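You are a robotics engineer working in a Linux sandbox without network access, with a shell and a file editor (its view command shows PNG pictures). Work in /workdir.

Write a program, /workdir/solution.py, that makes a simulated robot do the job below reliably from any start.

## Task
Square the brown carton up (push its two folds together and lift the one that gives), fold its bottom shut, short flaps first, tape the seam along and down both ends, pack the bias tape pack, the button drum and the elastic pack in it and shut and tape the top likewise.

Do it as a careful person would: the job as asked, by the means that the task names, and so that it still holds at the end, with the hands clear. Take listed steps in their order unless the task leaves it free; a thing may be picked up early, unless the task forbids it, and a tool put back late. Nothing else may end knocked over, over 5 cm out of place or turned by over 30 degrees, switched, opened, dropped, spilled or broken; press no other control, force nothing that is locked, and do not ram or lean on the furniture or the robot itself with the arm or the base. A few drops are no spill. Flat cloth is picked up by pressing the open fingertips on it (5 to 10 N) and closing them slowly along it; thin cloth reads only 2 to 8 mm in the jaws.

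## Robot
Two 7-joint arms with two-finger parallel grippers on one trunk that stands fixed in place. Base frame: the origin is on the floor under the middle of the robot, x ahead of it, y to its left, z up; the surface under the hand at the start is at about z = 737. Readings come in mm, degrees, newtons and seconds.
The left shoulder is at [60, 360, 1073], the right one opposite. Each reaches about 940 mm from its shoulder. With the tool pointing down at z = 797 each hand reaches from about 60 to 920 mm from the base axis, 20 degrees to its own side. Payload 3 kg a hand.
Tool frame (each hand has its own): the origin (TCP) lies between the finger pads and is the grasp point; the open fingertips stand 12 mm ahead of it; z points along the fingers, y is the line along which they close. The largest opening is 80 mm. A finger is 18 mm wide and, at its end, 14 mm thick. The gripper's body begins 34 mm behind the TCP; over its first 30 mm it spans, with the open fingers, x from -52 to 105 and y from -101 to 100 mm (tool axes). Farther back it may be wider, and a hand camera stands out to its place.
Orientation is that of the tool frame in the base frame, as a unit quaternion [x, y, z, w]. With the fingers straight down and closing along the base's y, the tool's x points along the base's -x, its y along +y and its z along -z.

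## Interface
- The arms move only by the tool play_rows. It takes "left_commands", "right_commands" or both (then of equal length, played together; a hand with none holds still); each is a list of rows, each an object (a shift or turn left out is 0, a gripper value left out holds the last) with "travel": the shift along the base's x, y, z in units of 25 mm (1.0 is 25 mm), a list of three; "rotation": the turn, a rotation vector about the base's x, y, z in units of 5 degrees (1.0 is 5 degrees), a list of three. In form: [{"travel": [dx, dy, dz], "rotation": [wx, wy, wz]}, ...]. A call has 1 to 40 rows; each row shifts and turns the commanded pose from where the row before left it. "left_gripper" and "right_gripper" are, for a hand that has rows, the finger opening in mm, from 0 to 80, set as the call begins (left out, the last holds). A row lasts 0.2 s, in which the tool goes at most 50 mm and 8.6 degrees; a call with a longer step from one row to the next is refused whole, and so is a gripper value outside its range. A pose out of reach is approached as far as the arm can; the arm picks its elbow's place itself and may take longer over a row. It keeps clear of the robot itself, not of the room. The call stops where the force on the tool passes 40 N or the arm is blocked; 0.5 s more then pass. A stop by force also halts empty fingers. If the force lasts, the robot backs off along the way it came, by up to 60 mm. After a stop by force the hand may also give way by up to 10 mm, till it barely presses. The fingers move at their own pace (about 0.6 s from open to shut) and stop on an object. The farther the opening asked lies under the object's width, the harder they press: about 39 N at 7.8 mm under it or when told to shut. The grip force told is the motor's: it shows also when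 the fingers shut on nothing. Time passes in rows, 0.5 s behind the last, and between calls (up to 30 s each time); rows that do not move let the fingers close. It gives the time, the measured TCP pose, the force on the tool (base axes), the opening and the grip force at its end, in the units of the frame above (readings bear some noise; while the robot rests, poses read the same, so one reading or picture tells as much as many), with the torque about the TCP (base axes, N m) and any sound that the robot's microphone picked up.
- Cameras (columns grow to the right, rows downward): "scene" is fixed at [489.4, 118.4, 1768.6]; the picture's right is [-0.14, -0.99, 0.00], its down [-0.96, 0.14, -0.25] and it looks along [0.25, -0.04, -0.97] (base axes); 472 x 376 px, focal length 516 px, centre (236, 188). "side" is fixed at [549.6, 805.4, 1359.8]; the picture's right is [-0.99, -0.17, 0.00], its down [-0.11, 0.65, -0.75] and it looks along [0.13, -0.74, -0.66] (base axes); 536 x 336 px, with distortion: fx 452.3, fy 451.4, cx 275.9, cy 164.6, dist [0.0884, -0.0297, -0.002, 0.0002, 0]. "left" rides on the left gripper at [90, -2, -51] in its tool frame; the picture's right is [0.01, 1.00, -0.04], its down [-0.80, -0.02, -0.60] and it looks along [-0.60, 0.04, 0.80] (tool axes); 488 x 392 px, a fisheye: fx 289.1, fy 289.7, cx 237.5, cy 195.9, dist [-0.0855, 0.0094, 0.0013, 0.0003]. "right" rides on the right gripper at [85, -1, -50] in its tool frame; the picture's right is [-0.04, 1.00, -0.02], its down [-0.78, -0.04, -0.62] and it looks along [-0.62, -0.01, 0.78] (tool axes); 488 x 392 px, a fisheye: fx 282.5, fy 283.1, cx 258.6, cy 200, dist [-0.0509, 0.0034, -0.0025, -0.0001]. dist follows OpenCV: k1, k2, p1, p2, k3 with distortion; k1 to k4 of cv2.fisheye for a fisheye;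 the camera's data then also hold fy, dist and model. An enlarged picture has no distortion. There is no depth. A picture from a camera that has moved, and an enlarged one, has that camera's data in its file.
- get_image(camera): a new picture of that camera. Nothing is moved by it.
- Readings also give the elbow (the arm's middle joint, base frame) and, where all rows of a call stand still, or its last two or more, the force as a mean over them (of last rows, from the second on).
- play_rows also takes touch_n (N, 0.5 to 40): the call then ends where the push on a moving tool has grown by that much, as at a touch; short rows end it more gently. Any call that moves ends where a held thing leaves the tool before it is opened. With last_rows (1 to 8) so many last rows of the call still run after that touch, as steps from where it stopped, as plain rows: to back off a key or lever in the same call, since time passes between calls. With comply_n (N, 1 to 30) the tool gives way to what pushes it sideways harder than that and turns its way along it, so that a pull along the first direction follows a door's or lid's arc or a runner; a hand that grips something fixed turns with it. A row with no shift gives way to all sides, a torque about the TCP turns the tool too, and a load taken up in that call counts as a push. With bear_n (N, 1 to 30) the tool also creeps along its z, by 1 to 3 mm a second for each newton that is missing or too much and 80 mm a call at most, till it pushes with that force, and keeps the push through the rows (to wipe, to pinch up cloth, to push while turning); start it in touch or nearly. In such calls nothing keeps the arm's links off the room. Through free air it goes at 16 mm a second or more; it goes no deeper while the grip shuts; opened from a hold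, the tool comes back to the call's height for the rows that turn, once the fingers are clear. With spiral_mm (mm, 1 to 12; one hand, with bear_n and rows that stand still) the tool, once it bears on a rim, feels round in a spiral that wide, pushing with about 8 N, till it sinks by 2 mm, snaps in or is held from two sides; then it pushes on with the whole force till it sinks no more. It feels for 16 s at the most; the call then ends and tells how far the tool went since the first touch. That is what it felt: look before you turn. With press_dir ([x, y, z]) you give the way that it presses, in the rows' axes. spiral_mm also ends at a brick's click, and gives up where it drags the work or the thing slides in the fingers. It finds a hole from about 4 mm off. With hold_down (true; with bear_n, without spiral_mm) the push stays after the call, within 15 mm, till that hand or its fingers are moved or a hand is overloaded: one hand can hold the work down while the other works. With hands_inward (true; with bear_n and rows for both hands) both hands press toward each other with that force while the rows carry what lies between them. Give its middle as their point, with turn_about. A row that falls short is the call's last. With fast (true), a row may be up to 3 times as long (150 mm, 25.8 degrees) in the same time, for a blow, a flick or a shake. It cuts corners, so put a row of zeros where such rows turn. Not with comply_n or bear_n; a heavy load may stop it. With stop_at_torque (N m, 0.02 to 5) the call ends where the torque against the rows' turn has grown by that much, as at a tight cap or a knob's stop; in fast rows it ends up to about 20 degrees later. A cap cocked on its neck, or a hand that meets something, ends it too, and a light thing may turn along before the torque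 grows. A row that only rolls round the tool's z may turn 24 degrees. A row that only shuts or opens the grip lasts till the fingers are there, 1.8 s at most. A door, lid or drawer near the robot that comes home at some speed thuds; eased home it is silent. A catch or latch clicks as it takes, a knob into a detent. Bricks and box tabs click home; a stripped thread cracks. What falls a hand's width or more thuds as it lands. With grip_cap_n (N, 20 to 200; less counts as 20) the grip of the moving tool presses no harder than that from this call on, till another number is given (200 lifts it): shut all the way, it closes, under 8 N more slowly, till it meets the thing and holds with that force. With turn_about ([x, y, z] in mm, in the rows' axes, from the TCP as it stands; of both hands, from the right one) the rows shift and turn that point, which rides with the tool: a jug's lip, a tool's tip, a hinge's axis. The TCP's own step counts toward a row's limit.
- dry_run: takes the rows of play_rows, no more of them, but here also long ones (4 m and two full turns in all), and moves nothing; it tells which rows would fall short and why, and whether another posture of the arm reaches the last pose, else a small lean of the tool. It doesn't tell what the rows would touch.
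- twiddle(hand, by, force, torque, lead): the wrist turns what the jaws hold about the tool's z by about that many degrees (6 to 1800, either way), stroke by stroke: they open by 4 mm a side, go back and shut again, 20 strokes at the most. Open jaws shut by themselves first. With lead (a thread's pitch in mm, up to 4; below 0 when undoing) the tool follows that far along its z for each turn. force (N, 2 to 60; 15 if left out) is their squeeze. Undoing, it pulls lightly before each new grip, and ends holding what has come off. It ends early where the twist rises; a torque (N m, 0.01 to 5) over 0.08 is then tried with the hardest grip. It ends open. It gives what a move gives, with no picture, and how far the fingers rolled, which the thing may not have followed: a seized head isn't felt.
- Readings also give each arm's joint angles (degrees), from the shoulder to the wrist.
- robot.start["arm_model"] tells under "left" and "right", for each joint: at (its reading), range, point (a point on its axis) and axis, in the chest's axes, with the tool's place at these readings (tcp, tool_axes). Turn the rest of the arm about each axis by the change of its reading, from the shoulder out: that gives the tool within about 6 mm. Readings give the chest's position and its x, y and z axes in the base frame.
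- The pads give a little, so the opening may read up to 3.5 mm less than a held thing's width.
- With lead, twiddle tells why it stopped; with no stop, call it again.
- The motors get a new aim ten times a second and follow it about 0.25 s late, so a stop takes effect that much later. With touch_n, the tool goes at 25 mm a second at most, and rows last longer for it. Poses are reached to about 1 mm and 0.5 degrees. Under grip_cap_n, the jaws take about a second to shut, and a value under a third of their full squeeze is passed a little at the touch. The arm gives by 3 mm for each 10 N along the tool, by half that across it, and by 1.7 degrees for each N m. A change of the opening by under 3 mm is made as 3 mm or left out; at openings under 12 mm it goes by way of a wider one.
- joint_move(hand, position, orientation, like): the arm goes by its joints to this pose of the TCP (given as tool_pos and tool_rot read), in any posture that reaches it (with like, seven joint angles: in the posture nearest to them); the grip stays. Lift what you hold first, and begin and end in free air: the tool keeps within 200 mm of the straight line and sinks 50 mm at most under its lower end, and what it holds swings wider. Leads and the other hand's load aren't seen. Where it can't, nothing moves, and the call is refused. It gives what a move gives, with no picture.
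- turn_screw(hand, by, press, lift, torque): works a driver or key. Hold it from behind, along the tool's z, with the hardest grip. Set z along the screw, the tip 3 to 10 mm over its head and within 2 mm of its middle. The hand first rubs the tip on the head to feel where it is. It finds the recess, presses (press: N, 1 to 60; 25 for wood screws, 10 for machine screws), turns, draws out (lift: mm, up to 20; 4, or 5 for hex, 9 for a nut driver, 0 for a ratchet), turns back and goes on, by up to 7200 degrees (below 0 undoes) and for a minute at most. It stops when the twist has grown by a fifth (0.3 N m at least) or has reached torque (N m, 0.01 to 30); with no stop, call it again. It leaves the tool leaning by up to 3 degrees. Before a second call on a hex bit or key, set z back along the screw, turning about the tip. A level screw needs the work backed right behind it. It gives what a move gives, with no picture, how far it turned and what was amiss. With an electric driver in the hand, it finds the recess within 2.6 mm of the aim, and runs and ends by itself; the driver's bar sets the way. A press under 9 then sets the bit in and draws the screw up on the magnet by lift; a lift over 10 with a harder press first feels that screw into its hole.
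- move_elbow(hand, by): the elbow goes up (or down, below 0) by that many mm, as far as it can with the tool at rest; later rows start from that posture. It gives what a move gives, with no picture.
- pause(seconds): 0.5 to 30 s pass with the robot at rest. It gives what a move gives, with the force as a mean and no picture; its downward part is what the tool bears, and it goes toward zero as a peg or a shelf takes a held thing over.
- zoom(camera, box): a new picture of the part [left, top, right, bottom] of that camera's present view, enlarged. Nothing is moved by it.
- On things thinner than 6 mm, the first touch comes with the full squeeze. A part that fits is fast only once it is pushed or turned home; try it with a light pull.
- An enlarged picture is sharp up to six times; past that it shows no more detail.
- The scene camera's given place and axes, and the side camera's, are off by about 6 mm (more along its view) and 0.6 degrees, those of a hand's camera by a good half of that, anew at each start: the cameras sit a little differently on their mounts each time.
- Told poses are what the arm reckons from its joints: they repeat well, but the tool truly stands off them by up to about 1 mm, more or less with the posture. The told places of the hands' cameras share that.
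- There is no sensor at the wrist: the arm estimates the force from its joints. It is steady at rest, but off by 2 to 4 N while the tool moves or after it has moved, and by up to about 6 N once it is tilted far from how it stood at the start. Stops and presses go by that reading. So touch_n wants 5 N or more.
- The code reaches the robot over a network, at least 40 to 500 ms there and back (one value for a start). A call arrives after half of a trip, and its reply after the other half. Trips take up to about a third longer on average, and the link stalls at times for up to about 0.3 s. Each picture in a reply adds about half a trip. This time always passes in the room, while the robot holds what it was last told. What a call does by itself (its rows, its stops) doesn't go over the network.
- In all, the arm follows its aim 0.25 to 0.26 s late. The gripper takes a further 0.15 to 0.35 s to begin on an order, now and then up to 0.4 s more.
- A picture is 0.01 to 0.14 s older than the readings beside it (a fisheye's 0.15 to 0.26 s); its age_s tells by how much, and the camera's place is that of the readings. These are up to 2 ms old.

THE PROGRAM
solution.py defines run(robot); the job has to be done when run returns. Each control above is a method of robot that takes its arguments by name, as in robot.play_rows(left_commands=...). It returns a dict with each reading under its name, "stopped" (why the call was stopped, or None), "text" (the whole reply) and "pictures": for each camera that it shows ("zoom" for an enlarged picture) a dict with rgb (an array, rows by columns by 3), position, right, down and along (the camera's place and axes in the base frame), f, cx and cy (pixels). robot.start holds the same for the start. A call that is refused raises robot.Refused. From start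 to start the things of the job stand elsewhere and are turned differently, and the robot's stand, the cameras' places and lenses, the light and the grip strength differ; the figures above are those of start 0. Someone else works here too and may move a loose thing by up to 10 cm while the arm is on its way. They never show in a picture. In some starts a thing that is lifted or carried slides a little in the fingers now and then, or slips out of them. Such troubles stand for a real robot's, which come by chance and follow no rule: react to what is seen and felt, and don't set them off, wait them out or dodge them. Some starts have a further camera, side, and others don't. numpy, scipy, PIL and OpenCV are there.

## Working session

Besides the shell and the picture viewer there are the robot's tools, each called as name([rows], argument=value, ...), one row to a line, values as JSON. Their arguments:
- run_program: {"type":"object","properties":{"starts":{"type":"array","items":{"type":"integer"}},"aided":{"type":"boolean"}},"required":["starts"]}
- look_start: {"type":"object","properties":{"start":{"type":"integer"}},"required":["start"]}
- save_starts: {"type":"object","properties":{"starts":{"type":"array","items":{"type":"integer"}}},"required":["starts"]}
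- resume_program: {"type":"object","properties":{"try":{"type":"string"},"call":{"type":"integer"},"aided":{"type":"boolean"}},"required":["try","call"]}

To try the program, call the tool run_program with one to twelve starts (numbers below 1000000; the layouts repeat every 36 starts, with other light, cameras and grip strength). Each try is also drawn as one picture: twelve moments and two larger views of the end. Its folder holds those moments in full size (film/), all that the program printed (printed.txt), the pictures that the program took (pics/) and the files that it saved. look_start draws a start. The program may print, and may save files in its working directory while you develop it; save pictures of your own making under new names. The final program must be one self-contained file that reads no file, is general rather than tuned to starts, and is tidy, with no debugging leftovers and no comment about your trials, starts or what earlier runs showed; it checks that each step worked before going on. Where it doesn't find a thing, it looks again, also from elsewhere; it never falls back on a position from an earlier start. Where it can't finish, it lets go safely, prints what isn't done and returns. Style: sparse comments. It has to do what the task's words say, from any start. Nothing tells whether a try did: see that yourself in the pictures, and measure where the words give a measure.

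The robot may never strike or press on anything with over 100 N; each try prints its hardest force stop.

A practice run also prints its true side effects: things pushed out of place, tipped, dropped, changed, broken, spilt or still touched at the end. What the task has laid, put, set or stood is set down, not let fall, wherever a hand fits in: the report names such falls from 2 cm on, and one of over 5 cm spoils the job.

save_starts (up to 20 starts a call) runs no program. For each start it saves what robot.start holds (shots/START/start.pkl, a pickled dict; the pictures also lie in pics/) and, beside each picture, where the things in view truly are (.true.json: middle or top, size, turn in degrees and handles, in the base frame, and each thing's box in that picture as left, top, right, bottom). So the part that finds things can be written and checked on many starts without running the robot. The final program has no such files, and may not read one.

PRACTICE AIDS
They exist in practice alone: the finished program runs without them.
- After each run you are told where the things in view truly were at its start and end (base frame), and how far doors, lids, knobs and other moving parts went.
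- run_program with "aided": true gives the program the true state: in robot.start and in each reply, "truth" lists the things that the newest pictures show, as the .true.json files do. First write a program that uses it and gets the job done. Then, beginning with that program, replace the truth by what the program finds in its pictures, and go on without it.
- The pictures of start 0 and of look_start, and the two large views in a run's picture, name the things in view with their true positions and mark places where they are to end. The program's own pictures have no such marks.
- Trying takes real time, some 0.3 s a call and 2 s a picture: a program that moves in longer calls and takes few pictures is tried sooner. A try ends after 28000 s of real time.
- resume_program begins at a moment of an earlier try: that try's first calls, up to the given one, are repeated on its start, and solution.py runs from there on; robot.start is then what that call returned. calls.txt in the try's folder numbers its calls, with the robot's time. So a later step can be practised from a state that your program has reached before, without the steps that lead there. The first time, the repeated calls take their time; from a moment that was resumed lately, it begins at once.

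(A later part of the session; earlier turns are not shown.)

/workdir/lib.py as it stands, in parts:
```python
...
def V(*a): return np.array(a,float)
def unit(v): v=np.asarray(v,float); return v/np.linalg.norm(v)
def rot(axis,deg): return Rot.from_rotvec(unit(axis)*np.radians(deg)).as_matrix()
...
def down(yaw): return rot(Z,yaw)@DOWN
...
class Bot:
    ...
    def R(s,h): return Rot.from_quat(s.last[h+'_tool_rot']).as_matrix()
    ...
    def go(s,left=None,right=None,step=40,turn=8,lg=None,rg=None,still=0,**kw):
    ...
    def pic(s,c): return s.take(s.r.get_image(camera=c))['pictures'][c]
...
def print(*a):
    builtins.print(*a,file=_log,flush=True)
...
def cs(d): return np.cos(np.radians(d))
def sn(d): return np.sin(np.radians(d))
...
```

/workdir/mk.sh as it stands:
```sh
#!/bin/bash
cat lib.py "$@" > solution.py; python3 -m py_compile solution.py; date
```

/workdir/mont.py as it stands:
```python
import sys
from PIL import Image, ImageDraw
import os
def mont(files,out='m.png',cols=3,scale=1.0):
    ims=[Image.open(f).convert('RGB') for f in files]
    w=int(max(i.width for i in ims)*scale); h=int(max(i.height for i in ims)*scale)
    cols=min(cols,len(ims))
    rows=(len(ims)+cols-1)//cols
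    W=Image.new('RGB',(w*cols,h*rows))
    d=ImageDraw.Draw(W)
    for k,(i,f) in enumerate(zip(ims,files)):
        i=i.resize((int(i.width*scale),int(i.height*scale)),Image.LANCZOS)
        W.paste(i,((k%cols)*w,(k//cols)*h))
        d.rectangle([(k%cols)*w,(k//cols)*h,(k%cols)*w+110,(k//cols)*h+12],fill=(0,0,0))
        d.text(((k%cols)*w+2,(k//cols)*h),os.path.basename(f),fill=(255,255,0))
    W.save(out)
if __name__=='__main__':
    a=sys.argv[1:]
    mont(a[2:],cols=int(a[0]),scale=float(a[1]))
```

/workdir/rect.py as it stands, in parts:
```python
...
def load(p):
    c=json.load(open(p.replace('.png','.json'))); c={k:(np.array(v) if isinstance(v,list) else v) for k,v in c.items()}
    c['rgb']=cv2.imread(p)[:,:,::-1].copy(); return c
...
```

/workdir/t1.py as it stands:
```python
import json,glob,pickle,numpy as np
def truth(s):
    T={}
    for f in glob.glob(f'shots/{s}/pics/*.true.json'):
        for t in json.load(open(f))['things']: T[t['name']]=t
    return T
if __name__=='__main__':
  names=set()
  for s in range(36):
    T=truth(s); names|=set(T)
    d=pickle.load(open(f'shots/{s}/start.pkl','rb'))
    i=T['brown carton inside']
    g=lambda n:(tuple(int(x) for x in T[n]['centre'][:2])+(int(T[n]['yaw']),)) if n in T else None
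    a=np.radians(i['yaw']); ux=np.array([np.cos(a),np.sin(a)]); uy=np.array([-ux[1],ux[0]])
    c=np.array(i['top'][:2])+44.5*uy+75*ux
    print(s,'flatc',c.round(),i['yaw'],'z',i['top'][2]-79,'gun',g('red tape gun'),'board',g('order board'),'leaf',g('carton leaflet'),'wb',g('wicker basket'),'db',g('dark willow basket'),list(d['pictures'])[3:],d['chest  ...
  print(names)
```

```bash
cd /workdir && cut -c1-200 runs/011_start0/log.txt | head -40; cut -c1-200 runs/012_start0/log.txt | head -16; cut -c1-150 runs/012_start0/calls.txt | head -30
```

```text
0 t40 L 521,296,752 F 1.2,-2.5,1.3 R 519,-125,811 F 1.0,-0.5,-0.7 W25 B[0 -0 0 0] T[0 0 0 0] c 536,172,739 y-90 t0
near t46 L 536,295,753 F 1.1,-1.8,1.9 R 537,-105,816 F 3.0,-0.4,-1.9 W25 B[0 -0 0 0] T[0 0 0 0] c 537,172,739 y-91 t0
on t48 L 536,296,753 F 1.7,-1.8,2.6 R 537,-75,810 F 3.7,-0.5,-1.9 W25 B[0 -0 0 0] T[0 0 0 0] c 537,175,739 y-90 t0
th40 t49 L 536,297,753 F 1.9,2.0,3.1 R 537,-58,836 F 3.7,-6.2,-0.8 W36 B[0 -0 0 0] T[0 0 0 0] c 537,176,739 y-90 t0
th55 t50 L 536,299,754 F 1.5,6.4,2.9 R 538,-31,864 F 4.1,-7.1,2.3 W52 B[0 -0 0 0] T[0 0 0 0] c 537,177,739 y-90 t0
th70 t52 L 537,301,755 F 0.6,9.9,6.4 R 538,4,886 F 3.1,-8.8,11.9 W67 B[0 -0 0 0] T[0 0 0 0] c 537,176,739 y-90 t0
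th82 t54 L 537,302,755 F 0.6,13.4,4.7 R 539,36,896 F 1.8,-7.6,20.4 W80 B[0 -0 0 0] T[0 0 0 0] c 537,176,739 y-90 t0
left out t55 L 535,321,767 F 1.3,-3.9,1.5 R 539,36,896 F 2.4,-6.7,19.7 W80 B[0 -0 0 0] T[0 0 0 0] c 537,176,739 y-90 t0
th90 t58 L 536,352,967 F 1.3,-1.3,0.7 R 539,58,899 F 0.0,-3.4,23.4 W88 B[0 -0 0 0] T[0 0 0 0] c 537,177,739 y-90 t0
th100 t60 L 536,352,967 F 1.9,-1.6,2.1 R 539,84,898 F 3.3,2.5,18.6 W98 B[0 -0 0 0] T[0 0 0 0] c 537,177,739 y-90 t0
th110 t61 L 536,352,967 F 1.5,-2.0,2.3 R 539,112,894 F 4.9,4.1,16.1 W109 B[0 -0 0 0] T[0 0 0 0] c 537,177,739 y-90 t0
   >> stopped in row 3 (right hand): the held thing left the tool; the commanded pose is now the measured one
th120 t62 L 536,352,967 F 1.3,-1.1,3.1 R 536,135,876 F 3.2,0.3,1.2 W125 B[0 -0 0 0] T[0 0 0 0] c 535,161,739 y-90 t0
th130 t64 L 536,352,967 F 1.5,0.1,2.4 R 536,156,860 F 2.5,-3.1,3.3 W135 B[0 -0 0 0] T[0 0 0 0] c 535,162,739 y-91 t0
th140 t65 L 536,351,967 F 1.7,-1.0,1.8 R 540,175,860 F -2.2,-13.1,32.1 W135 B[0 -0 0 0] T[0 0 0 0] c 539,180,739 y-91 t0
th130 t66 L 536,352,967 F 1.0,-1.1,2.2 R 536,159,860 F 2.0,0.5,0.7 W135 B[0 -0 0 0] T[0 0 0 0] c 534,165,739 y-92 t0
th120 t67 L 536,352,967 F 2.1,-1.0,1.9 R 536,136,876 F 1.9,0.6,-0.4 W125 B[0 -0 0 0] T[0 0 0 0] c 535,162,739 y-92 t0
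th110 t68 L 536,352,967 F 1.8,-0.9,1.7 R 536,111,887 F 2.2,0.9,-1.8 W116 B[0 -0 0 0] T[0 0 0 0] c 536,159,739 y-91 t0
th100 t70 L 536,352,967 F 2.2,-1.0,1.2 R 535,86,895 F 1.8,1.8,3.0 W106 B[0 -0 0 0] T[0 0 0 0] c 535,159,739 y-91 t0
th90 t71 L 536,352,967 F 1.5,-1.1,0.1 R 535,60,899 F 0.6,1.1,8.3 W97 B[0 -0 0 0] T[0 0 0 0] c 535,159,739 y-91 t0
th80 t72 L 536,352,967 F 0.7,-1.6,0.0 R 535,33,899 F -2.1,0.8,12.2 W86 B[0 -0 0 0] T[0 0 0 0] c 536,159,739 y-91 t0
rel t73 L 536,352,967 F 1.8,-1.7,2.4 R 535,12,933 F 3.2,1.2,-4.0 W84 B[0 -0 0 0] T[0 0 0 0] c 536,159,739 y-91 t0
10s t84 L 536,352,967 F 1.4,-1.9,1.6 R 535,12,933 F 3.3,0.7,-3.9 W84 B[0 -0 0 0] T[0 0 0 0] c 536,159,739 y-91 t0
0 t64 L 536,351,967 F 1.5,0.1,2.4 R 536,156,860 F 2.5,-3.1,3.3 W135 B[0 -0 0 0] T[0 0 0 0] c 535,162,739 y-91 t0
off t67 L 536,351,967 F 1.2,-0.8,2.1 R 536,40,938 F 1.9,1.0,-1.8 W77 B[0 -0 0 0] T[0 0 0 0] c 535,180,739 y-90 t0
away t71 L 500,450,999 F 0.3,-0.2,0.4 R 500,-199,1000 F 1.0,0.6,-0.3 W77 B[0 -0 ? 0] T[0 0 ? 0] c 535,180,739 y-90 t0
away t71 L 500,450,999 F 0.3,-0.2,0.4 R 500,-199,1000 F 1.0,0.6,-0.3 W77 B[0 -0 ? 0] T[0 0 ? 0] c 535,180,739 y-90 t0
[535.  163.  813.5] [ 0. -1. -0.]
near t78 L 535,303,814 F 3.7,0.0,2.8 R 534,26,813 F 4.5,-0.3,-2.8 W77 B[0 -0 0 0] T[0 0 0 0] c 535,180,739 y-90 t0
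2 t79 L 535,292,813 F 4.5,4.5,1.9 R 535,36,812 F 4.6,-4.3,-2.6 W77 B[0 -0 0 0] T[0 0 0 0] c 535,180,739 y-90 t0
-3 t80 L 535,292,814 F 3.6,14.4,3.0 R 536,37,812 F 2.6,-12.0,0.1 W78 B[0 -0 0 0] T[0 0 0 0] c 536,180,739 y-90 t0
up t84 L 500,246,902 F 4.3,11.7,-0.4 R 502,-5,902 F 6.0,-10.1,-3.7 W90 B[0 -0 0 0] T[0 0 0 0] c 425,121,902 y-90 t90
down t86 L 500,247,864 F 4.8,8.5,8.6 R 501,-5,863 F 1.6,-11.3,1.9 W90 B[0 -0 0 0] T[0 0 -0 0] c 425,121,864 y-90 t90
rel t87 L 500,275,863 F 4.6,-2.0,1.5 R 500,-33,864 F 4.1,2.2,-3.9 W90 B[0 -0 0 0] T[0 0 0 0] c 424,121,864 y-90 t90
away t90 L 500,394,1014 F 5.0,-2.0,1.1 R 500,-152,1013 F 3.9,2.4,-3.3 W90 B[0 -0 0 0] T[0 0 0 ?] c 424,121,864 y-90 t90
away t90 L 500,394,1014 F 5.0,-2.0,1.1 R 500,-152,1013 F 3.9,2.4,-3.3 W90 B[0 -0 0 0] T[0 0 0 ?] c 424,121,864 y-90 t90
{'name': 'brown carton', 'centre': [424.0, 121.0, 864.0]}
{'name': 'brown carton inside'}
{'name': 'brown carton right wall', 'centre': [502.0, 9.0, 864.0], 'axis': [0.0, 0.0, 1.0], 'pivot': [426.0, 11.0, 864.0], 'now': 89.7}
1 3.0 s play_rows
2 4.0 s play_rows
3 5.1 s play_rows
4 7.7 s play_rows
5 8.6 s play_rows
6 8.7 s get_image
7 10.2 s play_rows
8 11.6 s play_rows
9 12.7 s play_rows
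10 13.7 s play_rows
11 14.7 s play_rows
12 15.7 s play_rows
13 16.6 s play_rows
14 17.6 s play_rows
15 18.6 s play_rows
16 19.8 s play_rows
17 21.1 s play_rows
18 22.5 s play_rows
19 23.3 s play_rows
20 24.3 s play_rows
21 25.6 s play_rows
22 27.2 s play_rows
23 28.6 s play_rows
24 30.2 s play_rows
25 31.8 s play_rows
26 31.8 s get_image
27 33.3 s play_rows
28 34.6 s play_rows
29 36.0 s play_rows
30 37.4 s play_rows
```

```bash
cd /workdir && grep -l snap runs/*/log.txt; for r in $(grep -l snap runs/*/log.txt); do echo "## $r"; grep -B7 -A3 snap $r | cut -c1-170; done; cat runs/030_start0/printed.txt | tail -8 | cut -c1-400
```

```text
runs/023_start0/log.txt
runs/027_start0/log.txt
runs/028_start0/log.txt
runs/029_start0/log.txt
runs/030_start0/log.txt
## runs/023_start0/log.txt
(120, -30, 34) roller [116.8   1.2 -28.9] F [ 3.2  1.4 -4.9] M-0.05 21.9 box [ -9.5 -76.5 -46. ]
(117, -50, 34) roller [113.6   0.5 -48.9] F [ 3.1  3.  -7.3] M-0.05 21.9 box [-12.5 -76.4 -46. ]
(117, -50, 45) roller [113.    0.3 -50. ] F [ 3.9  2.9 -7. ] M-0.11 21.9 box [-13.5 -76.3 -46. ]
(117, -50, 55) roller [113.2   0.5 -51.2] F [ 3.5  0.8 -6.3] M-0.05 21.9 box [-15.4 -76.2 -46. ]
(117, -50, 65) roller [111.7   1.1 -52.1] F [ 3.8  2.6 -7.9] M-0.04 21.9 box [-26.5 -76.4 -46. ]
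(117, -50, 75) roller [110.9   0.5 -52.8] F [ 4.   2.2 -6.7] M0.02 21.9 box [-42.5 -76.4 -46. ]
(140, -50, 75) roller [135.8   0.1 -53.3] F [ 0.5  3.3 -6.7] M-0.03 21.9 box [-42.5 -76.4 -46. ]
   >> heard: snap
(170, -30, 75) roller [165.4   0.6 -32.9] F [ 1.8  2.3 -7.7] M-0.11 21.9 box [-42.5 -76.4 -46. ]
## runs/027_start0/log.txt
(135, -70, 70) roller [106.6  -0.8 -42.7] F [ 4.3 -0.9  7.4] M1.37 FR [ 1.  -0.7  2.8] 37.5 box [ -1.4 -78.8 -46. ]
   >> stopped in row 4 (left hand): the force on the tool passed its limit at 46 N (the readings are from after the stop); the commanded pose is now the measured one
(138, -80, 80) roller [ 96.2  -3.8 -33.6] F [ 4.  -1.  10.4] M1.60 FR [ 3.6  0.8 -2.2] 35.4 box [ -1.4 -78.8 -46. ]
   >> stopped in row 4 (left hand): the force on the tool passed its limit at 45 N (the readings are from after the stop); the commanded pose is now the measured one
(145, -90, 85) roller [ 89.4  -4.  -30.4] F [ 2.7 -2.  11.3] M1.88 FR [ 2.4 -0.7 -0.7] 34.8 box [ -1.6 -79.8 -46. ]
   >> stopped in row 4 (left hand): the force on the tool passed its limit at 49 N (the readings are from after the stop); the commanded pose is now the measured one
(170, -80, 85) roller [ 98.5  -4.9 -29.7] F [ 3.8  1.5 12.2] M2.11 FR [ 2.9 -2.8 -1.5] 35.4 box [ -1.6 -79.8 -46. ]
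   >> heard: rip, rip, snap
(220, 0, 85) roller [231.9   0.7  -0.3] F [ 5.2 -0.4 -3.7] M-0.22 FR [ 4.6 -0.3 -2.8] 21.9 box [ -1.6 -79.8 -46. ]
[-1.  30.9  4.1 94.8 97.1 76.9 54.5] [  9.9  31.9  24.9 103.5  32.3  40.  -95.3]
## runs/028_start0/log.txt
(122, -50, 38) roller [127.2   2.2 -57.8] F [ 8.  -0.9  0.4] M-0.93 FR [-1.2 -1.  17.1] 21.9
 t232 L 811,160,993 F 8.0,0.7,0.4 R 608,56,930 F -1.0,-1.2,17.1 W87 B[90 90 90 90] T[? 0 0 2] c 581,28,864 y12 t90
[ -0.6  48.1   2.4  80.3  96.4  78.9 101.6] [ 10.   31.9  24.9 103.5  32.4  39.7 -95.5]
(124, -55, 50) roller [131.    2.5 -60.3] F [16.  -1.5 -0.5] M-0.90 FR [-1.6 -1.1 17.3] 21.9
(130, -62, 60) roller [141.3   3.2 -60.9] F [23.1 -1.  11.5] M-1.08 FR [-5.4 -0.6 17.3] 22.2
   >> stopped in row 4 (left hand): the force on the tool passed its limit at 40 N (the readings are from after the stop); the commanded pose is now the measured one
(135, -70, 70) roller [148.    2.1 -60.5] F [ 6.1 -1.  -3.3] M-0.29 FR [ 2.4 -0.7  1.1] 22.2
   >> heard: snap
(138, -80, 80) roller [139.2  -0.1 -78.8] F [6.6 0.1 1. ] M-0.21 FR [ 2.1  0.1 -0.4] 22.2
(145, -90, 85) roller [146.3   0.5 -89.2] F [ 8.7  0.4 -0.1] M-0.30 FR [ 2.6 -0.  -0.2] 21.9
(170, -80, 85) roller [170.7   0.4 -79.3] F [ 3.7 -1.  -1.7] M-0.15 FR [ 3.   0.1 -0.2] 21.9
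## runs/029_start0/log.txt
(145, -58, 45) roller [139.6   0.8 -56.7] F [ 3.4 -0.6 -2.7] M-0.36 FR [-1.  -0.7 16.9] 21.9
(165, -58, 55) roller [159.4   0.5 -57. ] F [ 5.2 -1.8 -2.2] M-0.41 FR [-0.8 -0.9 16.9] 21.9
(185, -58, 65) roller [179.    0.1 -58.3] F [ 4.5 -1.1 -2.4] M-0.25 FR [-0.9 -0.9 17. ] 21.9
(200, -58, 72) roller [193.8   0.6 -58.8] F [ 5.8 -2.4 -2.6] M-0.28 FR [-0.8 -0.8 16.9] 21.9
(215, -58, 80) roller [209.3   0.9 -59.2] F [ 6.8 -0.4 -2.2] M-0.22 FR [-0.8 -0.8 16.9] 21.9
   >> heard: snap
(230, -58, 85) roller [225.3  -0.6 -59.3] F [ 4.  -1.1 -3.5] M-0.23 FR [-0.9 -0.8 16.9] 21.9
   >> left hand out of reach, approached as far as the arm can: row 12 (row 12: the arm is stretched; short by 14.0 mm and 7.0 degrees)
q [-14.9  68.3  -4.7  24.9  65.6 116.6  77.1] [  9.7  30.   25.  103.3  31.9  41.8 -93.9]
## runs/030_start0/log.txt
(145, -58, 45) roller [139.6   0.8 -56.7] F [ 3.4 -0.6 -2.7] M-0.36 FR [-1.  -0.7 16.9] 21.9
(165, -58, 55) roller [159.4   0.5 -57. ] F [ 5.2 -1.8 -2.2] M-0.41 FR [-0.8 -0.9 16.9] 21.9
(185, -58, 65) roller [179.    0.1 -58.3] F [ 4.5 -1.1 -2.4] M-0.25 FR [-0.9 -0.9 17. ] 21.9
(200, -58, 72) roller [193.8   0.6 -58.8] F [ 5.8 -2.4 -2.6] M-0.28 FR [-0.8 -0.8 16.9] 21.9
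(215, -58, 80) roller [209.1   0.2 -59.1] F [ 6.2 -0.7 -2.2] M-0.22 FR [-0.7 -0.8 16.8] 21.9
   >> heard: snap
(230, -58, 85) roller [224.1   0.1 -59.1] F [ 4.3 -1.  -3.6] M-0.24 FR [-0.6 -0.5 16.9] 21.9
down t252 L 778,471,770 F 0.8,-1.3,1.7 R 608,55,952 F 2.1,1.6,-2.6 W87 B[90 90 90 90] T[-0 0 1 1] c 581,26,864 y12 t90
{'name': 'red tape gun', 'centre': [817.0, 498.0, 766.0], 'size': [307.0, 125.0, 58.0], 'yaw': 12.0, 'tilt': 0, 'foot_top_z': [737.0, 795.0], 'handles': [[729.0, 462.0, 7
```

```bash
cd /workdir && cut -c1-150 runs/028_start0/log.txt | head -32; ls runs/028_start0/pics runs/029_start0/pics runs/030_start0/pics | grep png | tr '\n' ' '
```

```text
(108, 14, 60) roller [106.    0.1  18.8] F [ 5.7 -0.8 19.3] M0.72 FR [-0.  -1.  16.4] 21.9
(110, 15, 40) roller [105.7   0.3  16.2] F [ 1.7 -1.   8.2] M0.88 FR [-0.4 -1.  16.7] 22.2
(120, 17, 40) roller [119.9   0.5  14.6] F [ 5.  -1.9  4.4] M0.19 FR [-0.8 -1.1 16.8] 22.2
(131, 14, 38) roller [132.3   1.2   7.2] F [ 4.2 -1.3 -2.8] M-0.35 FR [-1.1 -1.1 17. ] 21.9
(133, 0, 38) roller [134.7   1.3  -6.5] F [ 4.4 -1.6 -0.1] M-0.46 FR [-1. -1. 17.] 21.9
(130, -8, 38) roller [131.3   1.  -15.4] F [ 6.3 -1.7 -1. ] M-0.40 FR [-1.  -0.9 17. ] 21.9
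   >> heard: rip
(122, -10, 38) roller [127.6   1.7 -18.2] F [10.  -2.4 -0.6] M-0.98 FR [-1.1 -0.9 17.2] 21.9
   >> heard: rip
(122, -30, 38) roller [127.1   2.6 -37.7] F [ 9.1 -2.6  0. ] M-1.01 FR [-1.2 -1.  17.2] 21.9
(122, -50, 38) roller [127.2   2.2 -57.8] F [ 8.  -0.9  0.4] M-0.93 FR [-1.2 -1.  17.1] 21.9
 t232 L 811,160,993 F 8.0,0.7,0.4 R 608,56,930 F -1.0,-1.2,17.1 W87 B[90 90 90 90] T[? 0 0 2] c 581,28,864 y12 t90
[ -0.6  48.1   2.4  80.3  96.4  78.9 101.6] [ 10.   31.9  24.9 103.5  32.4  39.7 -95.5]
(124, -55, 50) roller [131.    2.5 -60.3] F [16.  -1.5 -0.5] M-0.90 FR [-1.6 -1.1 17.3] 21.9
(130, -62, 60) roller [141.3   3.2 -60.9] F [23.1 -1.  11.5] M-1.08 FR [-5.4 -0.6 17.3] 22.2
   >> stopped in row 4 (left hand): the force on the tool passed its limit at 40 N (the readings are from after the stop); the commanded pose is now t
(135, -70, 70) roller [148.    2.1 -60.5] F [ 6.1 -1.  -3.3] M-0.29 FR [ 2.4 -0.7  1.1] 22.2
   >> heard: snap
(138, -80, 80) roller [139.2  -0.1 -78.8] F [6.6 0.1 1. ] M-0.21 FR [ 2.1  0.1 -0.4] 22.2
(145, -90, 85) roller [146.3   0.5 -89.2] F [ 8.7  0.4 -0.1] M-0.30 FR [ 2.6 -0.  -0.2] 21.9
(170, -80, 85) roller [170.7   0.4 -79.3] F [ 3.7 -1.  -1.7] M-0.15 FR [ 3.   0.1 -0.2] 21.9
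(220, 0, 85) roller [220.5  -0.7   0.9] F [ 3.9 -0.6 -3.1] M-0.23 FR [ 3.2  0.5 -0.2] 21.9
   >> right hand out of reach, approached as far as the arm can: row 3 (row 3: the arm is stretched; short by 23.0 mm and 0.0 degrees)
q [  8.   21.8 -18.1 100.5   7.5  59.2  -2.9] [  32.9   69.6   18.8   24.8  -17.9   87.1 -151.4]
203_side.png 204_left.png 205_scene.png 207_zoom.png 209_zoom.png 211_zoom.png 213_zoom.png 215_zoom.png 217_zoom.png 220_zoom.png 219_left.png 220_side.png 225_scene.png 228_scene.png 229_zoom.png 231_scene.png 235_scene.png 236_left.png 237_right.png ls: cannot access 'runs/029_start0/pics': No such file or directory
```

```bash
cd /workdir && python3 -c "
from t1 import *
for s in (9,14,2,25):
    T=truth(s)
    for n in ('carton leaflet','dark willow basket','red tape gun','order board','brown carton'):
        if n in T: print(s,{k:v for k,v in T[n].items() if k!='box'})
print(set(tuple(truth(s)['brown carton']['size']) for s in range(36) if 'brown carton' in truth(s)), set(tuple(truth(s)['brown carton inside']['size']) for s in range(36)))
"; python3 mont.py 4 0.9 shots/{9,14,17,25}/pics/000_scene.png shots/{9,14,17,25}/pics/000_side.png
```

```text
9 {'name': 'carton leaflet', 'centre': [918.0, 193.0, 877.0], 'size': [420.0, 193.0, 265.0], 'yaw': -89.0, 'tilt': 0, 'foot_top_z': [744.0, 1010.0]}
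9 {'name': 'red tape gun', 'centre': [606.0, 396.0, 773.0], 'size': [307.0, 125.0, 58.0], 'yaw': 11.0, 'tilt': 0, 'foot_top_z': [744.0, 802.0], 'handles': [[518.0, 361.0, 773.0]]}
9 {'name': 'order board', 'centre': [635.0, -209.0, 750.0], 'size': [192.0, 219.0, 11.0], 'yaw': -167.0, 'tilt': 0, 'foot_top_z': [744.0, 755.0]}
9 {'name': 'brown carton', 'centre': [626.0, 177.0, 746.0], 'size': [220.0, 101.0, 4.0], 'yaw': -82.0, 'tilt': 0, 'foot_top_z': [744.0, 748.0]}
14 {'name': 'carton leaflet', 'centre': [914.0, 172.0, 874.0], 'size': [420.0, 193.0, 265.0], 'yaw': -97.0, 'tilt': 0, 'foot_top_z': [742.0, 1007.0]}
14 {'name': 'dark willow basket', 'centre': [612.0, -430.0, 777.0], 'size': [286.0, 244.0, 71.0], 'yaw': -2.0, 'tilt': 0, 'foot_top_z': [742.0, 813.0]}
14 {'name': 'red tape gun', 'centre': [619.0, 475.0, 771.0], 'size': [307.0, 125.0, 58.0], 'yaw': 0.0, 'tilt': 0, 'foot_top_z': [742.0, 800.0], 'handles': [[525.0, 458.0, 771.0]]}
14 {'name': 'order board', 'centre': [636.0, -179.0, 747.0], 'size': [187.0, 199.0, 10.0], 'yaw': 83.0, 'tilt': 0, 'foot_top_z': [742.0, 752.0]}
2 {'name': 'dark willow basket', 'centre': [730.0, -427.0, 769.0], 'size': [313.0, 247.0, 77.0], 'yaw': 0.0, 'tilt': 0, 'foot_top_z': [730.0, 808.0]}
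2 {'name': 'order board', 'centre': [679.0, -182.0, 736.0], 'size': [180.0, 198.0, 11.0], 'yaw': -90.0, 'tilt': 0, 'foot_top_z': [730.0, 742.0]}
25 {'name': 'dark willow basket', 'centre': [563.0, -575.0, 769.0], 'size': [318.0, 245.0, 75.0], 'yaw': -13.0, 'tilt': 0, 'foot_top_z': [732.0, 807.0]}
25 {'name': 'red tape gun', 'centre': [655.0, 319.0, 761.0], 'size': [307.0, 125.0, 58.0], 'yaw': 0.0, 'tilt': 0, 'foot_top_z': [732.0, 790.0], 'handles': [[561.0, 301.0, 761.0]]}
25 {'name': 'order board', 'centre': [563.0, -326.0, 738.0], 'size': [171.0, 203.0, 12.0], 'yaw': -105.0, 'tilt': 0, 'foot_top_z': [732.0, 744.0]}
{(220.0, 101.0, 4.0)} {(208.0, 138.0)}
```

View /workdir/m.png

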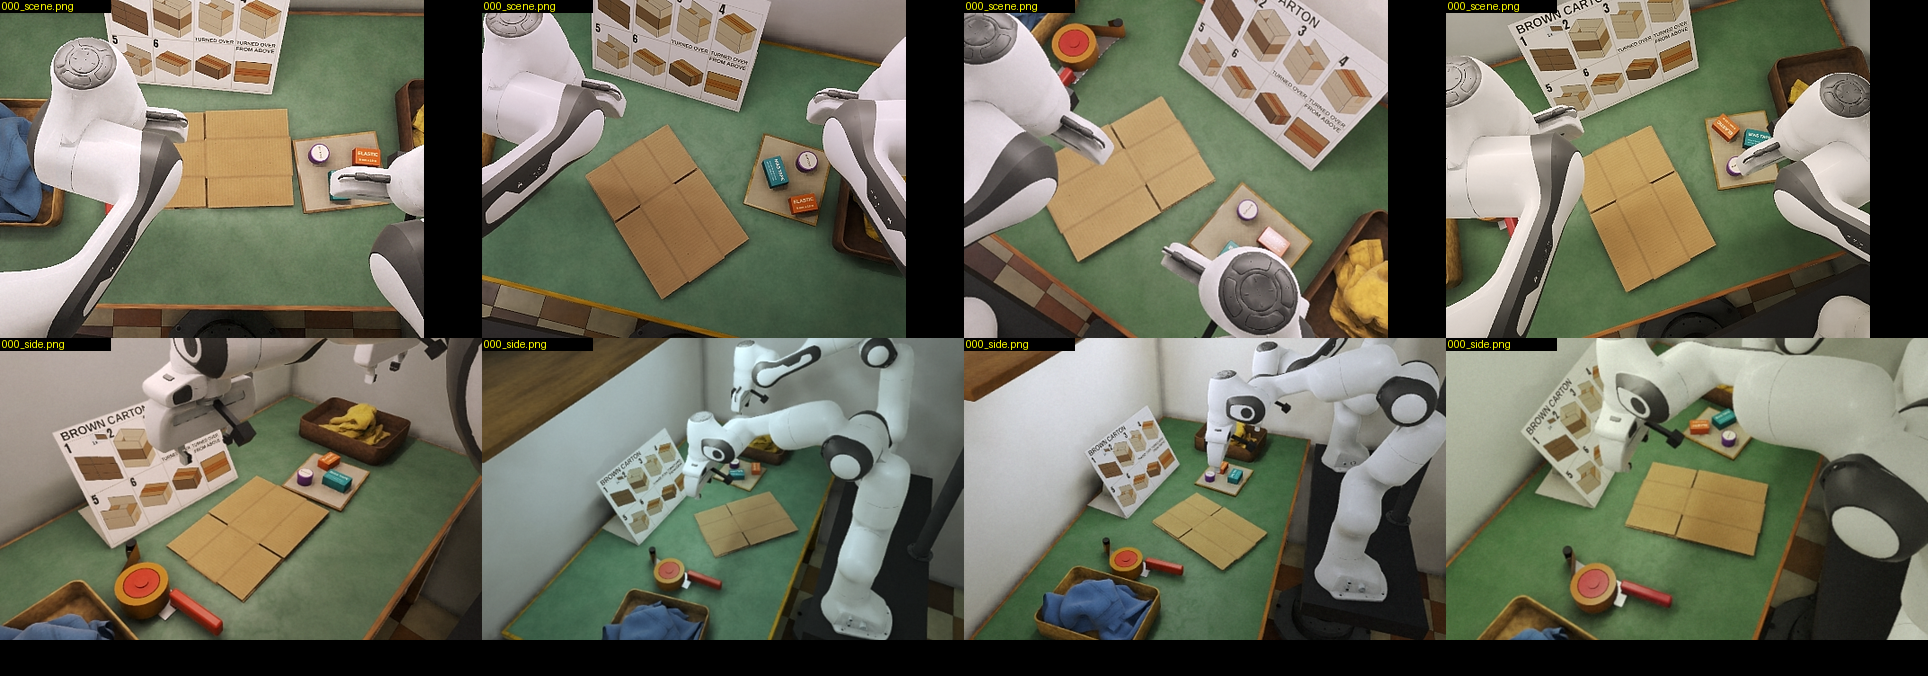

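```bash
cd /workdir && python3 mont.py 4 0.95 shots/{9,14,17,25}/pics/000_left.png shots/{9,14,17,25}/pics/000_right.png; cat shots/9/pics/000_left.json; python3 -c "
import pickle,numpy as np
from scipy.spatial.transform import Rotation as Rot
np.set_printoptions(precision=2,suppress=True)
for h in ('left','right'):
  A=[]
  for s in range(36):
    d=pickle.load(open(f'shots/{s}/start.pkl','rb')); c=d['pictures'][h]; R=Rot.from_quat(d[h+'_tool_rot']).as_matrix()
    A.append(np.r_[R.T@(np.array(c['position'])-d[h+'_tool_pos']),R.T@c['along'],c['f'],c['cx'],c['cy'],c['rgb'].shape[:2],d[h+'_tool_pos'],d[h+'_joint angles']])
  A=np.array(A); print(h,A.mean(0),A.std(0),A.min(0),A.max(0),sep='\n')
print({k:(v if k!='rgb' else 0) for k,v in c.items()})
A=[]
for s in range(36):
    d=pickle.load(open(f'shots/{s}/start.pkl','rb')); c=d['pictures']['scene']; A.append(np.r_[c['position'],c['along'],c['f'],c['rgb'].shape[:2]]); 
    print(s,c.get('model'),d['pictures']['left'].get('model'),d['pictures']['right'].get('model'),end='; ')
A=np.array(A); print(A.min(0),A.max(0),sep='\n')
"
```

```text
{"position": [499.3, 261.8, 1142.3], "right": [-0.0004, 0.9976, 0.0692], "down": [0.8705, -0.0337, 0.491], "along": [0.4922, 0.0604, -0.8684], "f": 279.7, "cx": 240.8, "cy": 193.3, "fy": 280.3, "dist": [-0.089, 0.0091, -0.0019, 0.0007], "model": "fisheye", "age_s": 0.242}left
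[  89.27   -1.54  -49.44   -0.55    0.01    0.83  272.56  242.22  194.3
  392.    488.    520.34  298.85 1083.56    3.43  -14.19    3.56  131.24
    0.78   62.93    6.47]
[ 3.04  3.26  1.87  0.04  0.04  0.03  9.64  6.9   5.87  0.    0.   65.42
 63.95 34.25  5.42 12.77  2.61 12.21  1.27  5.68  7.03]
[  83.91   -6.61  -52.61   -0.63   -0.07    0.78  251.4   230.2   184.2
  392.    488.    398.6   131.3  1020.8   -11.5   -40.3    -3.    101.2
   -2.2    53.    -10.  ]
[  95.01    3.6   -46.17   -0.49    0.07    0.87  290.1   258.6   207.8
  392.    488.    639.8   418.1  1145.4    17.     13.      7.    153.9
    3.2    75.7    22.3 ]
right
[  87.8    -0.59  -50.51   -0.57    0.01    0.82  275.64  244.67  193.63
  392.    488.    552.65 -166.91 1071.51   15.87   -1.93    5.7   120.19
    0.35   61.72   21.29]
[ 3.25  3.14  2.06  0.04  0.04  0.03  9.36  7.38  6.49  0.    0.   66.43
 64.45 35.53  7.54  9.49  1.24 12.64  1.16  5.98  7.9 ]
[  83.6    -5.82  -53.6    -0.63   -0.06    0.77  259.1   229.4   184.2
  392.    488.    405.8  -304.3   988.6     2.8   -23.8     4.1    88.7
   -1.6    46.6     6.2 ]
[  94.8     5.7   -44.1    -0.49    0.07    0.87  292.4   258.6   206.5
  392.    488.    669.3   -40.9  1136.8    32.2    17.2     9.7   148.4
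    3.     76.1    40.  ]
{'position': array([ 457.1, -117. , 1182.2]), 'right': array([-0.03,  1.  ,  0.03]), 'down': array([0.78, 0.01, 0.62]), 'along': array([ 0.62,  0.05, -0.78]), 'f': 288.9, 'cx': 229.4, 'cy': 190.1, 'fy': 289.5, 'dist': array([-0.07,  0.  , -0.01,  0.  ]), 'model': 'fisheye', 'age_s': 0.245, 'rgb': 0}
0 None fisheye fisheye; 1 None fisheye fisheye; 2 None fisheye fisheye; 3 None fisheye fisheye; 4 None fisheye fisheye; 5 None fisheye fisheye; 6 None fisheye fisheye; 7 None fisheye fisheye; 8 None fisheye fisheye; 9 None fisheye fisheye; 10 None fisheye fisheye; 11 None fisheye fisheye; 12 None fisheye fisheye; 13 None fisheye fisheye; 14 None fisheye fisheye; 15 None fisheye fisheye; 16 None fisheye fisheye; 17 None fisheye fisheye; 18 None fisheye fisheye; 19 None fisheye fisheye; 20 None fisheye fisheye; 21 None fisheye fisheye; 22 None fisheye fisheye; 23 None fisheye fisheye; 24 None fisheye fisheye; 25 None fisheye fisheye; 26 None fisheye fisheye; 27 None fisheye fisheye; 28 None fisheye fisheye; 29 None fisheye fisheye; 30 None fisheye fisheye; 31 None fisheye fisheye; 32 None fisheye fisheye; 33 None fisheye fisheye; 34 None fisheye fisheye; 35 None fisheye fisheye; [ 178.7  -241.8  1690.6    -0.08   -0.19   -1.    399.7   376.    472.  ]
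[ 745.4   291.   2088.4     0.38    0.32   -0.92  516.5   376.    472.  ]
```

View /workdir/m.png

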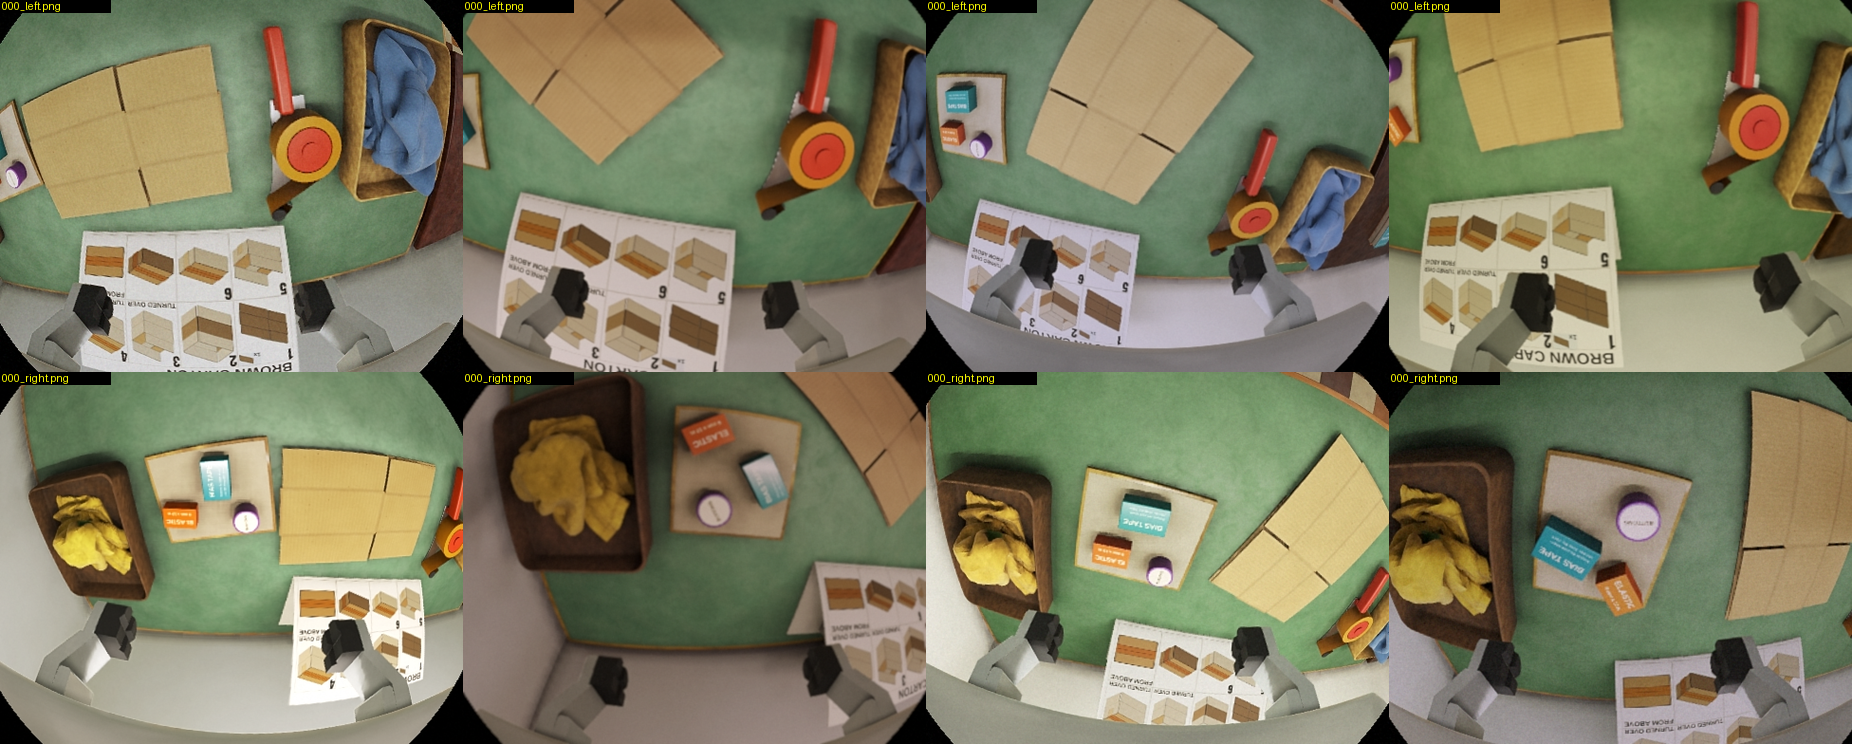

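```bash
cd /workdir && cut -c1-220 runs/033_start0/log.txt | head -14; head -8 runs/033_start0/q.txt | cut -c1-200; python3 -c "
from t1 import *
for s in range(36):
    T=truth(s)
    print(s,[(int(np.hypot(T[n]['centre'][0]-60,T[n]['centre'][1]+360)),int(T[n]['yaw'])%180,[int(x) for x in T[n]['size']],T[n]['tilt']) for n in ('bias tape pack','button drum','elastic pack') if n in T])
"
```

```text
   >> stopped in row 9 (right hand): the force on the tool passed its limit at 65 N (the readings are from after the stop); the commanded pose is now the measured one
46.5
in t344 L 547,380,1000 F 4.8,-2.2,1.3 R 460,108,817 F 1.2,-0.3,-1.2 W87 B[90 90 90 90] T[0 0 -0 -66] c 394,106,789 y90 t90
z72 t345 L 547,380,1000 F 4.7,-2.2,1.4 R 460,109,809 F 2.3,0.6,-0.7 W87 B[90 90 90 90] T[0 0 -0 -66] c 394,106,789 y90 t90
z67 t346 L 547,380,1000 F 4.7,-2.4,1.4 R 460,109,804 F 1.6,0.5,-1.0 W87 B[90 90 90 90] T[0 0 -0 -66] c 394,106,789 y90 t90
z62 t347 L 547,380,1000 F 4.6,-2.3,1.4 R 460,109,799 F 1.9,-0.3,-1.3 W87 B[90 90 90 90] T[0 0 -0 -66] c 394,106,789 y90 t90
z57 t348 L 547,380,1000 F 4.2,-2.5,1.3 R 460,108,795 F 1.4,1.3,0.9 W87 B[90 90 90 90] T[0 0 -0 -66] c 394,106,789 y90 t90
z52 t350 L 547,380,1000 F 4.2,-2.4,1.3 R 461,109,792 F 2.1,-0.2,5.1 W87 B[90 90 90 90] T[0 0 -0 -69] c 394,106,790 y90 t90
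{'name': 'bias tape pack', 'centre': [442.0, 109.0, 774.0], 'size': [75.0, 48.0, 32.0], 'yaw': -1.0, 'tilt': 1, 'foot_top_z': [757.0, 791.0]}
{'name': 'bias tape pack', 'centre': [442.0, 109.0, 757.0], 'size': [75.0, 48.0, 32.0], 'yaw': -1.0, 'tilt': 0, 'foot_top_z': [741.0, 773.0]}
out t355 L 547,380,999 F 5.7,-1.0,2.0 R 460,108,966 F 2.1,-2.3,-1.7 W87 B[90 90 90 90] T[0 0 -0 -67] c 395,106,789 y90 t90
46.5
in t369 L 547,380,1000 F 5.0,-0.5,2.5 R 502,108,816 F 2.8,0.3,-2.1 W87 B[90 90 90 90] T[0 0 -0 -67] c 395,106,789 y90 t90
z72 t371 L 547,380,1000 F 5.1,-0.6,2.5 R 502,108,808 F 1.6,0.0,-1.1 W87 B[90 90 90 90] T[0 0 -0 -67] c 395,106,789 y90 t90
327.3 [ 547.  380. 1000.] [-28.  23.   1. 121.  67. 106.  34.] [393.  65. 997.] [ 56.   3.  -4. 126.   0.  50. -38.]
330.4 [ 547.  380. 1000.] [-28.  23.   1. 121.  67. 106.  34.] [ 728. -243.  981.] [  25.   28.  -17.   94.    9.   59. -135.]
333.1 [ 547.  380. 1000.] [-28.  23.   1. 121.  67. 106.  34.] [ 726. -243.  783.] [  23.   46.  -14.   95.   15.   40. -138.]
336.5 [ 547.  380. 1000.] [-28.  23.   1. 121.  67. 106.  34.] [ 726. -244.  783.] [  23.   46.  -14.   95.   15.   40. -138.]
340.5 [ 547.  380. 1000.] [-28.  23.   1. 121.  67. 106.  34.] [459. 108. 966.] [  50.   18.   -1.  111.    0.   51. -131.]
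343.5 [ 547.  380. 1000.] [-28.  23.   1. 121.  67. 106.  34.] [460. 108. 817.] [  50.   33.   -1.  112.    1.   34. -131.]
344.8 [ 547.  380. 1000.] [-28.  23.   1. 121.  67. 106.  34.] [460. 109. 809.] [  50.   34.   -1.  112.    0.   34. -131.]
346.0 [ 547.  380. 1000.] [-28.  23.   1. 121.  67. 106.  34.] [460. 109. 804.] [  50.   35.   -0.  112.    0.   33. -131.]
0 [(662, 134, [75, 48, 32], 0), (661, 81, [48, 48, 34], 0), (739, 176, [64, 43, 30], 0)]
1 [(551, 58, [72, 46, 31], 0), (504, 112, [50, 50, 33], 0), (615, 54, [62, 41, 29], 0)]
2 [(641, 55, [65, 42, 28], 0), (610, 90, [50, 50, 30], 0), (690, 10, [56, 37, 26], 0)]
3 [(664, 170, [73, 47, 31], 0), (650, 107, [51, 51, 30], 0), (724, 135, [62, 41, 29], 0)]
4 [(460, 72, [69, 44, 29], 0), (564, 177, [47, 47, 31], 0), (519, 71, [59, 39, 28], 0)]
5 [(710, 165, [74, 48, 32], 0), (709, 99, [47, 47, 30], 0), (801, 102, [64, 42, 30], 0)]
6 [(614, 120, [65, 42, 28], 0), (601, 80, [52, 52, 32], 0), (699, 164, [56, 37, 26], 0)]
7 [(697, 12, [71, 45, 30], 0), (712, 68, [50, 50, 30], 0), (774, 138, [61, 40, 28], 0)]
8 [(612, 25, [66, 43, 28], 0), (587, 45, [52, 52, 31], 0), (686, 15, [57, 38, 26], 0)]
9 [(557, 7, [72, 46, 31], 0), (645, 13, [48, 48, 34], 0), (620, 91, [62, 41, 29], 0)]
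10 [(481, 26, [65, 42, 28], 0), (471, 105, [51, 51, 31], 0), (577, 11, [56, 37, 26], 0)]
11 [(835, 100, [73, 47, 31], 0), (870, 38, [47, 47, 32], 0), (758, 116, [62, 42, 29], 0)]
12 [(577, 122, [66, 43, 28], 0), (667, 98, [48, 48, 30], 0), (661, 87, [57, 38, 26], 0)]
13 [(741, 88, [71, 45, 30], 0), (660, 101, [50, 50, 31], 0), (663, 103, [60, 40, 28], 0)]
14 [(619, 26, [71, 45, 30], 0), (636, 24, [51, 51, 31], 0), (531, 111, [60, 40, 28], 0)]
15 [(629, 68, [70, 45, 30], 0), (717, 168, [50, 50, 31], 0), (689, 98, [60, 40, 28], 0)]
16 [(693, 175, [69, 44, 29], 0), (669, 24, [47, 47, 32], 0), (617, 141, [59, 39, 27], 0)]
17 [(511, 81, [71, 46, 31], 0), (616, 168, [45, 45, 31], 0), (547, 80, [61, 41, 29], 0)]
18 [(544, 138, [67, 43, 29], 0), (535, 85, [47, 47, 31], 0), (625, 171, [58, 38, 27], 0)]
19 [(638, 28, [74, 48, 32], 0), (592, 163, [51, 51, 34], 0), (693, 1, [63, 42, 30], 0)]
20 [(682, 1, [69, 45, 30], 0), (679, 97, [50, 50, 30], 0), (760, 134, [60, 40, 28], 0)]
21 [(629, 1, [68, 43, 29], 0), (659, 84, [51, 51, 33], 0), (583, 71, [58, 39, 27], 0)]
22 [(709, 2, [65, 42, 28], 0), (747, 82, [50, 50, 31], 0), (615, 124, [56, 37, 26], 0)]
23 [(715, 111, [67, 43, 29], 0), (673, 80, [48, 48, 32], 0), (782, 62, [58, 38, 27], 0)]
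24 [(740, 33, [75, 48, 32], 0), (716, 115, [50, 50, 33], 0), (650, 130, [64, 43, 30], 0)]
25 [(504, 55, [73, 47, 31], 0), (470, 87, [48, 48, 33], 0), (574, 22, [63, 42, 29], 0)]
26 [(729, 22, [65, 42, 28], 0), (685, 99, [48, 48, 32], 0), (799, 172, [56, 37, 26], 0)]
27 [(639, 107, [67, 43, 29], 0), (642, 17, [46, 46, 31], 0), (715, 173, [58, 38, 27], 0)]
28 [(601, 3, [71, 45, 30], 0), (686, 127, [49, 49, 31], 0), (721, 103, [61, 40, 28], 0)]
29 [(661, 119, [67, 43, 29], 0), (659, 73, [46, 46, 34], 0), (726, 141, [57, 38, 27], 0)]
30 [(619, 145, [71, 46, 31], 0), (567, 90, [49, 49, 31], 0), (687, 116, [61, 41, 29], 0)]
31 [(650, 115, [75, 48, 32], 0), (725, 45, [51, 51, 33], 0), (763, 131, [64, 43, 30], 0)]
32 [(667, 177, [70, 45, 30], 0), (693, 164, [52, 52, 31], 0), (599, 116, [60, 40, 28], 0)]
33 [(574, 76, [71, 45, 30], 0), (539, 52, [47, 47, 30], 0), (660, 76, [60, 40, 28], 0)]
34 [(664, 115, [68, 44, 29], 0), (661, 12, [51, 51, 34], 0), (576, 134, [59, 39, 27], 0)]
35 [(574, 133, [72, 46, 31], 0), (657, 19, [45, 45, 34], 0), (660, 86, [62, 41, 29], 0)]
```

```bash
cd /workdir && cat > exp/s1.py <<'E'
def run(robot):
    b=Bot(robot)
    b.go(left=(V(430,520,1120),down(-25)),right=(V(430,-330,1120),down(25)),step=48)
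    for c in ('scene','left','right'): b.pic(c)
    i=b.T['brown carton inside']; z=i['top'][2]-79
    g=b.T['red tape gun']; P=V(*g['centre'][:2],z+33)+rot(Z,g['yaw'])@V(-42,-18,0)
    def near(P,s):
        d=(P-V(60,360*s,0))*V(1,1,0); return P-unit(d)*max(0,np.linalg.norm(d)-760)
    first=True
    for n in ('bias tape pack','button drum','elastic pack'):
        t=b.T[n]; yaw=(t['yaw']-45)%180+45 if 'pack' in n else 135
        Q=V(*t['centre'][:2],t['foot_top_z'][1]+110)
        b.go(left=(near(P+Z*130,1),down(g['yaw'])),right=(near(Q,-1),down(yaw)),step=48,turn=8.5)
        if first: b.pic('left')
        b.pic('right'); first=False
    a=i['yaw']; ux=V(cs(a),sn(a),0); uy=np.cross(Z,ux); c=V(*i['top'][:2],z)+44.5*uy+75*ux
    b.go(left=(c+V(0,170,170),down(-90)),right=(near(c+V(0,-170,170),-1),down(90)),step=48,turn=8.5,lg=0,rg=0)
    b.pic('left'); b.pic('right')
E
./mk.sh exp/s1.py
```

```text
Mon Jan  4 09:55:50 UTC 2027
```

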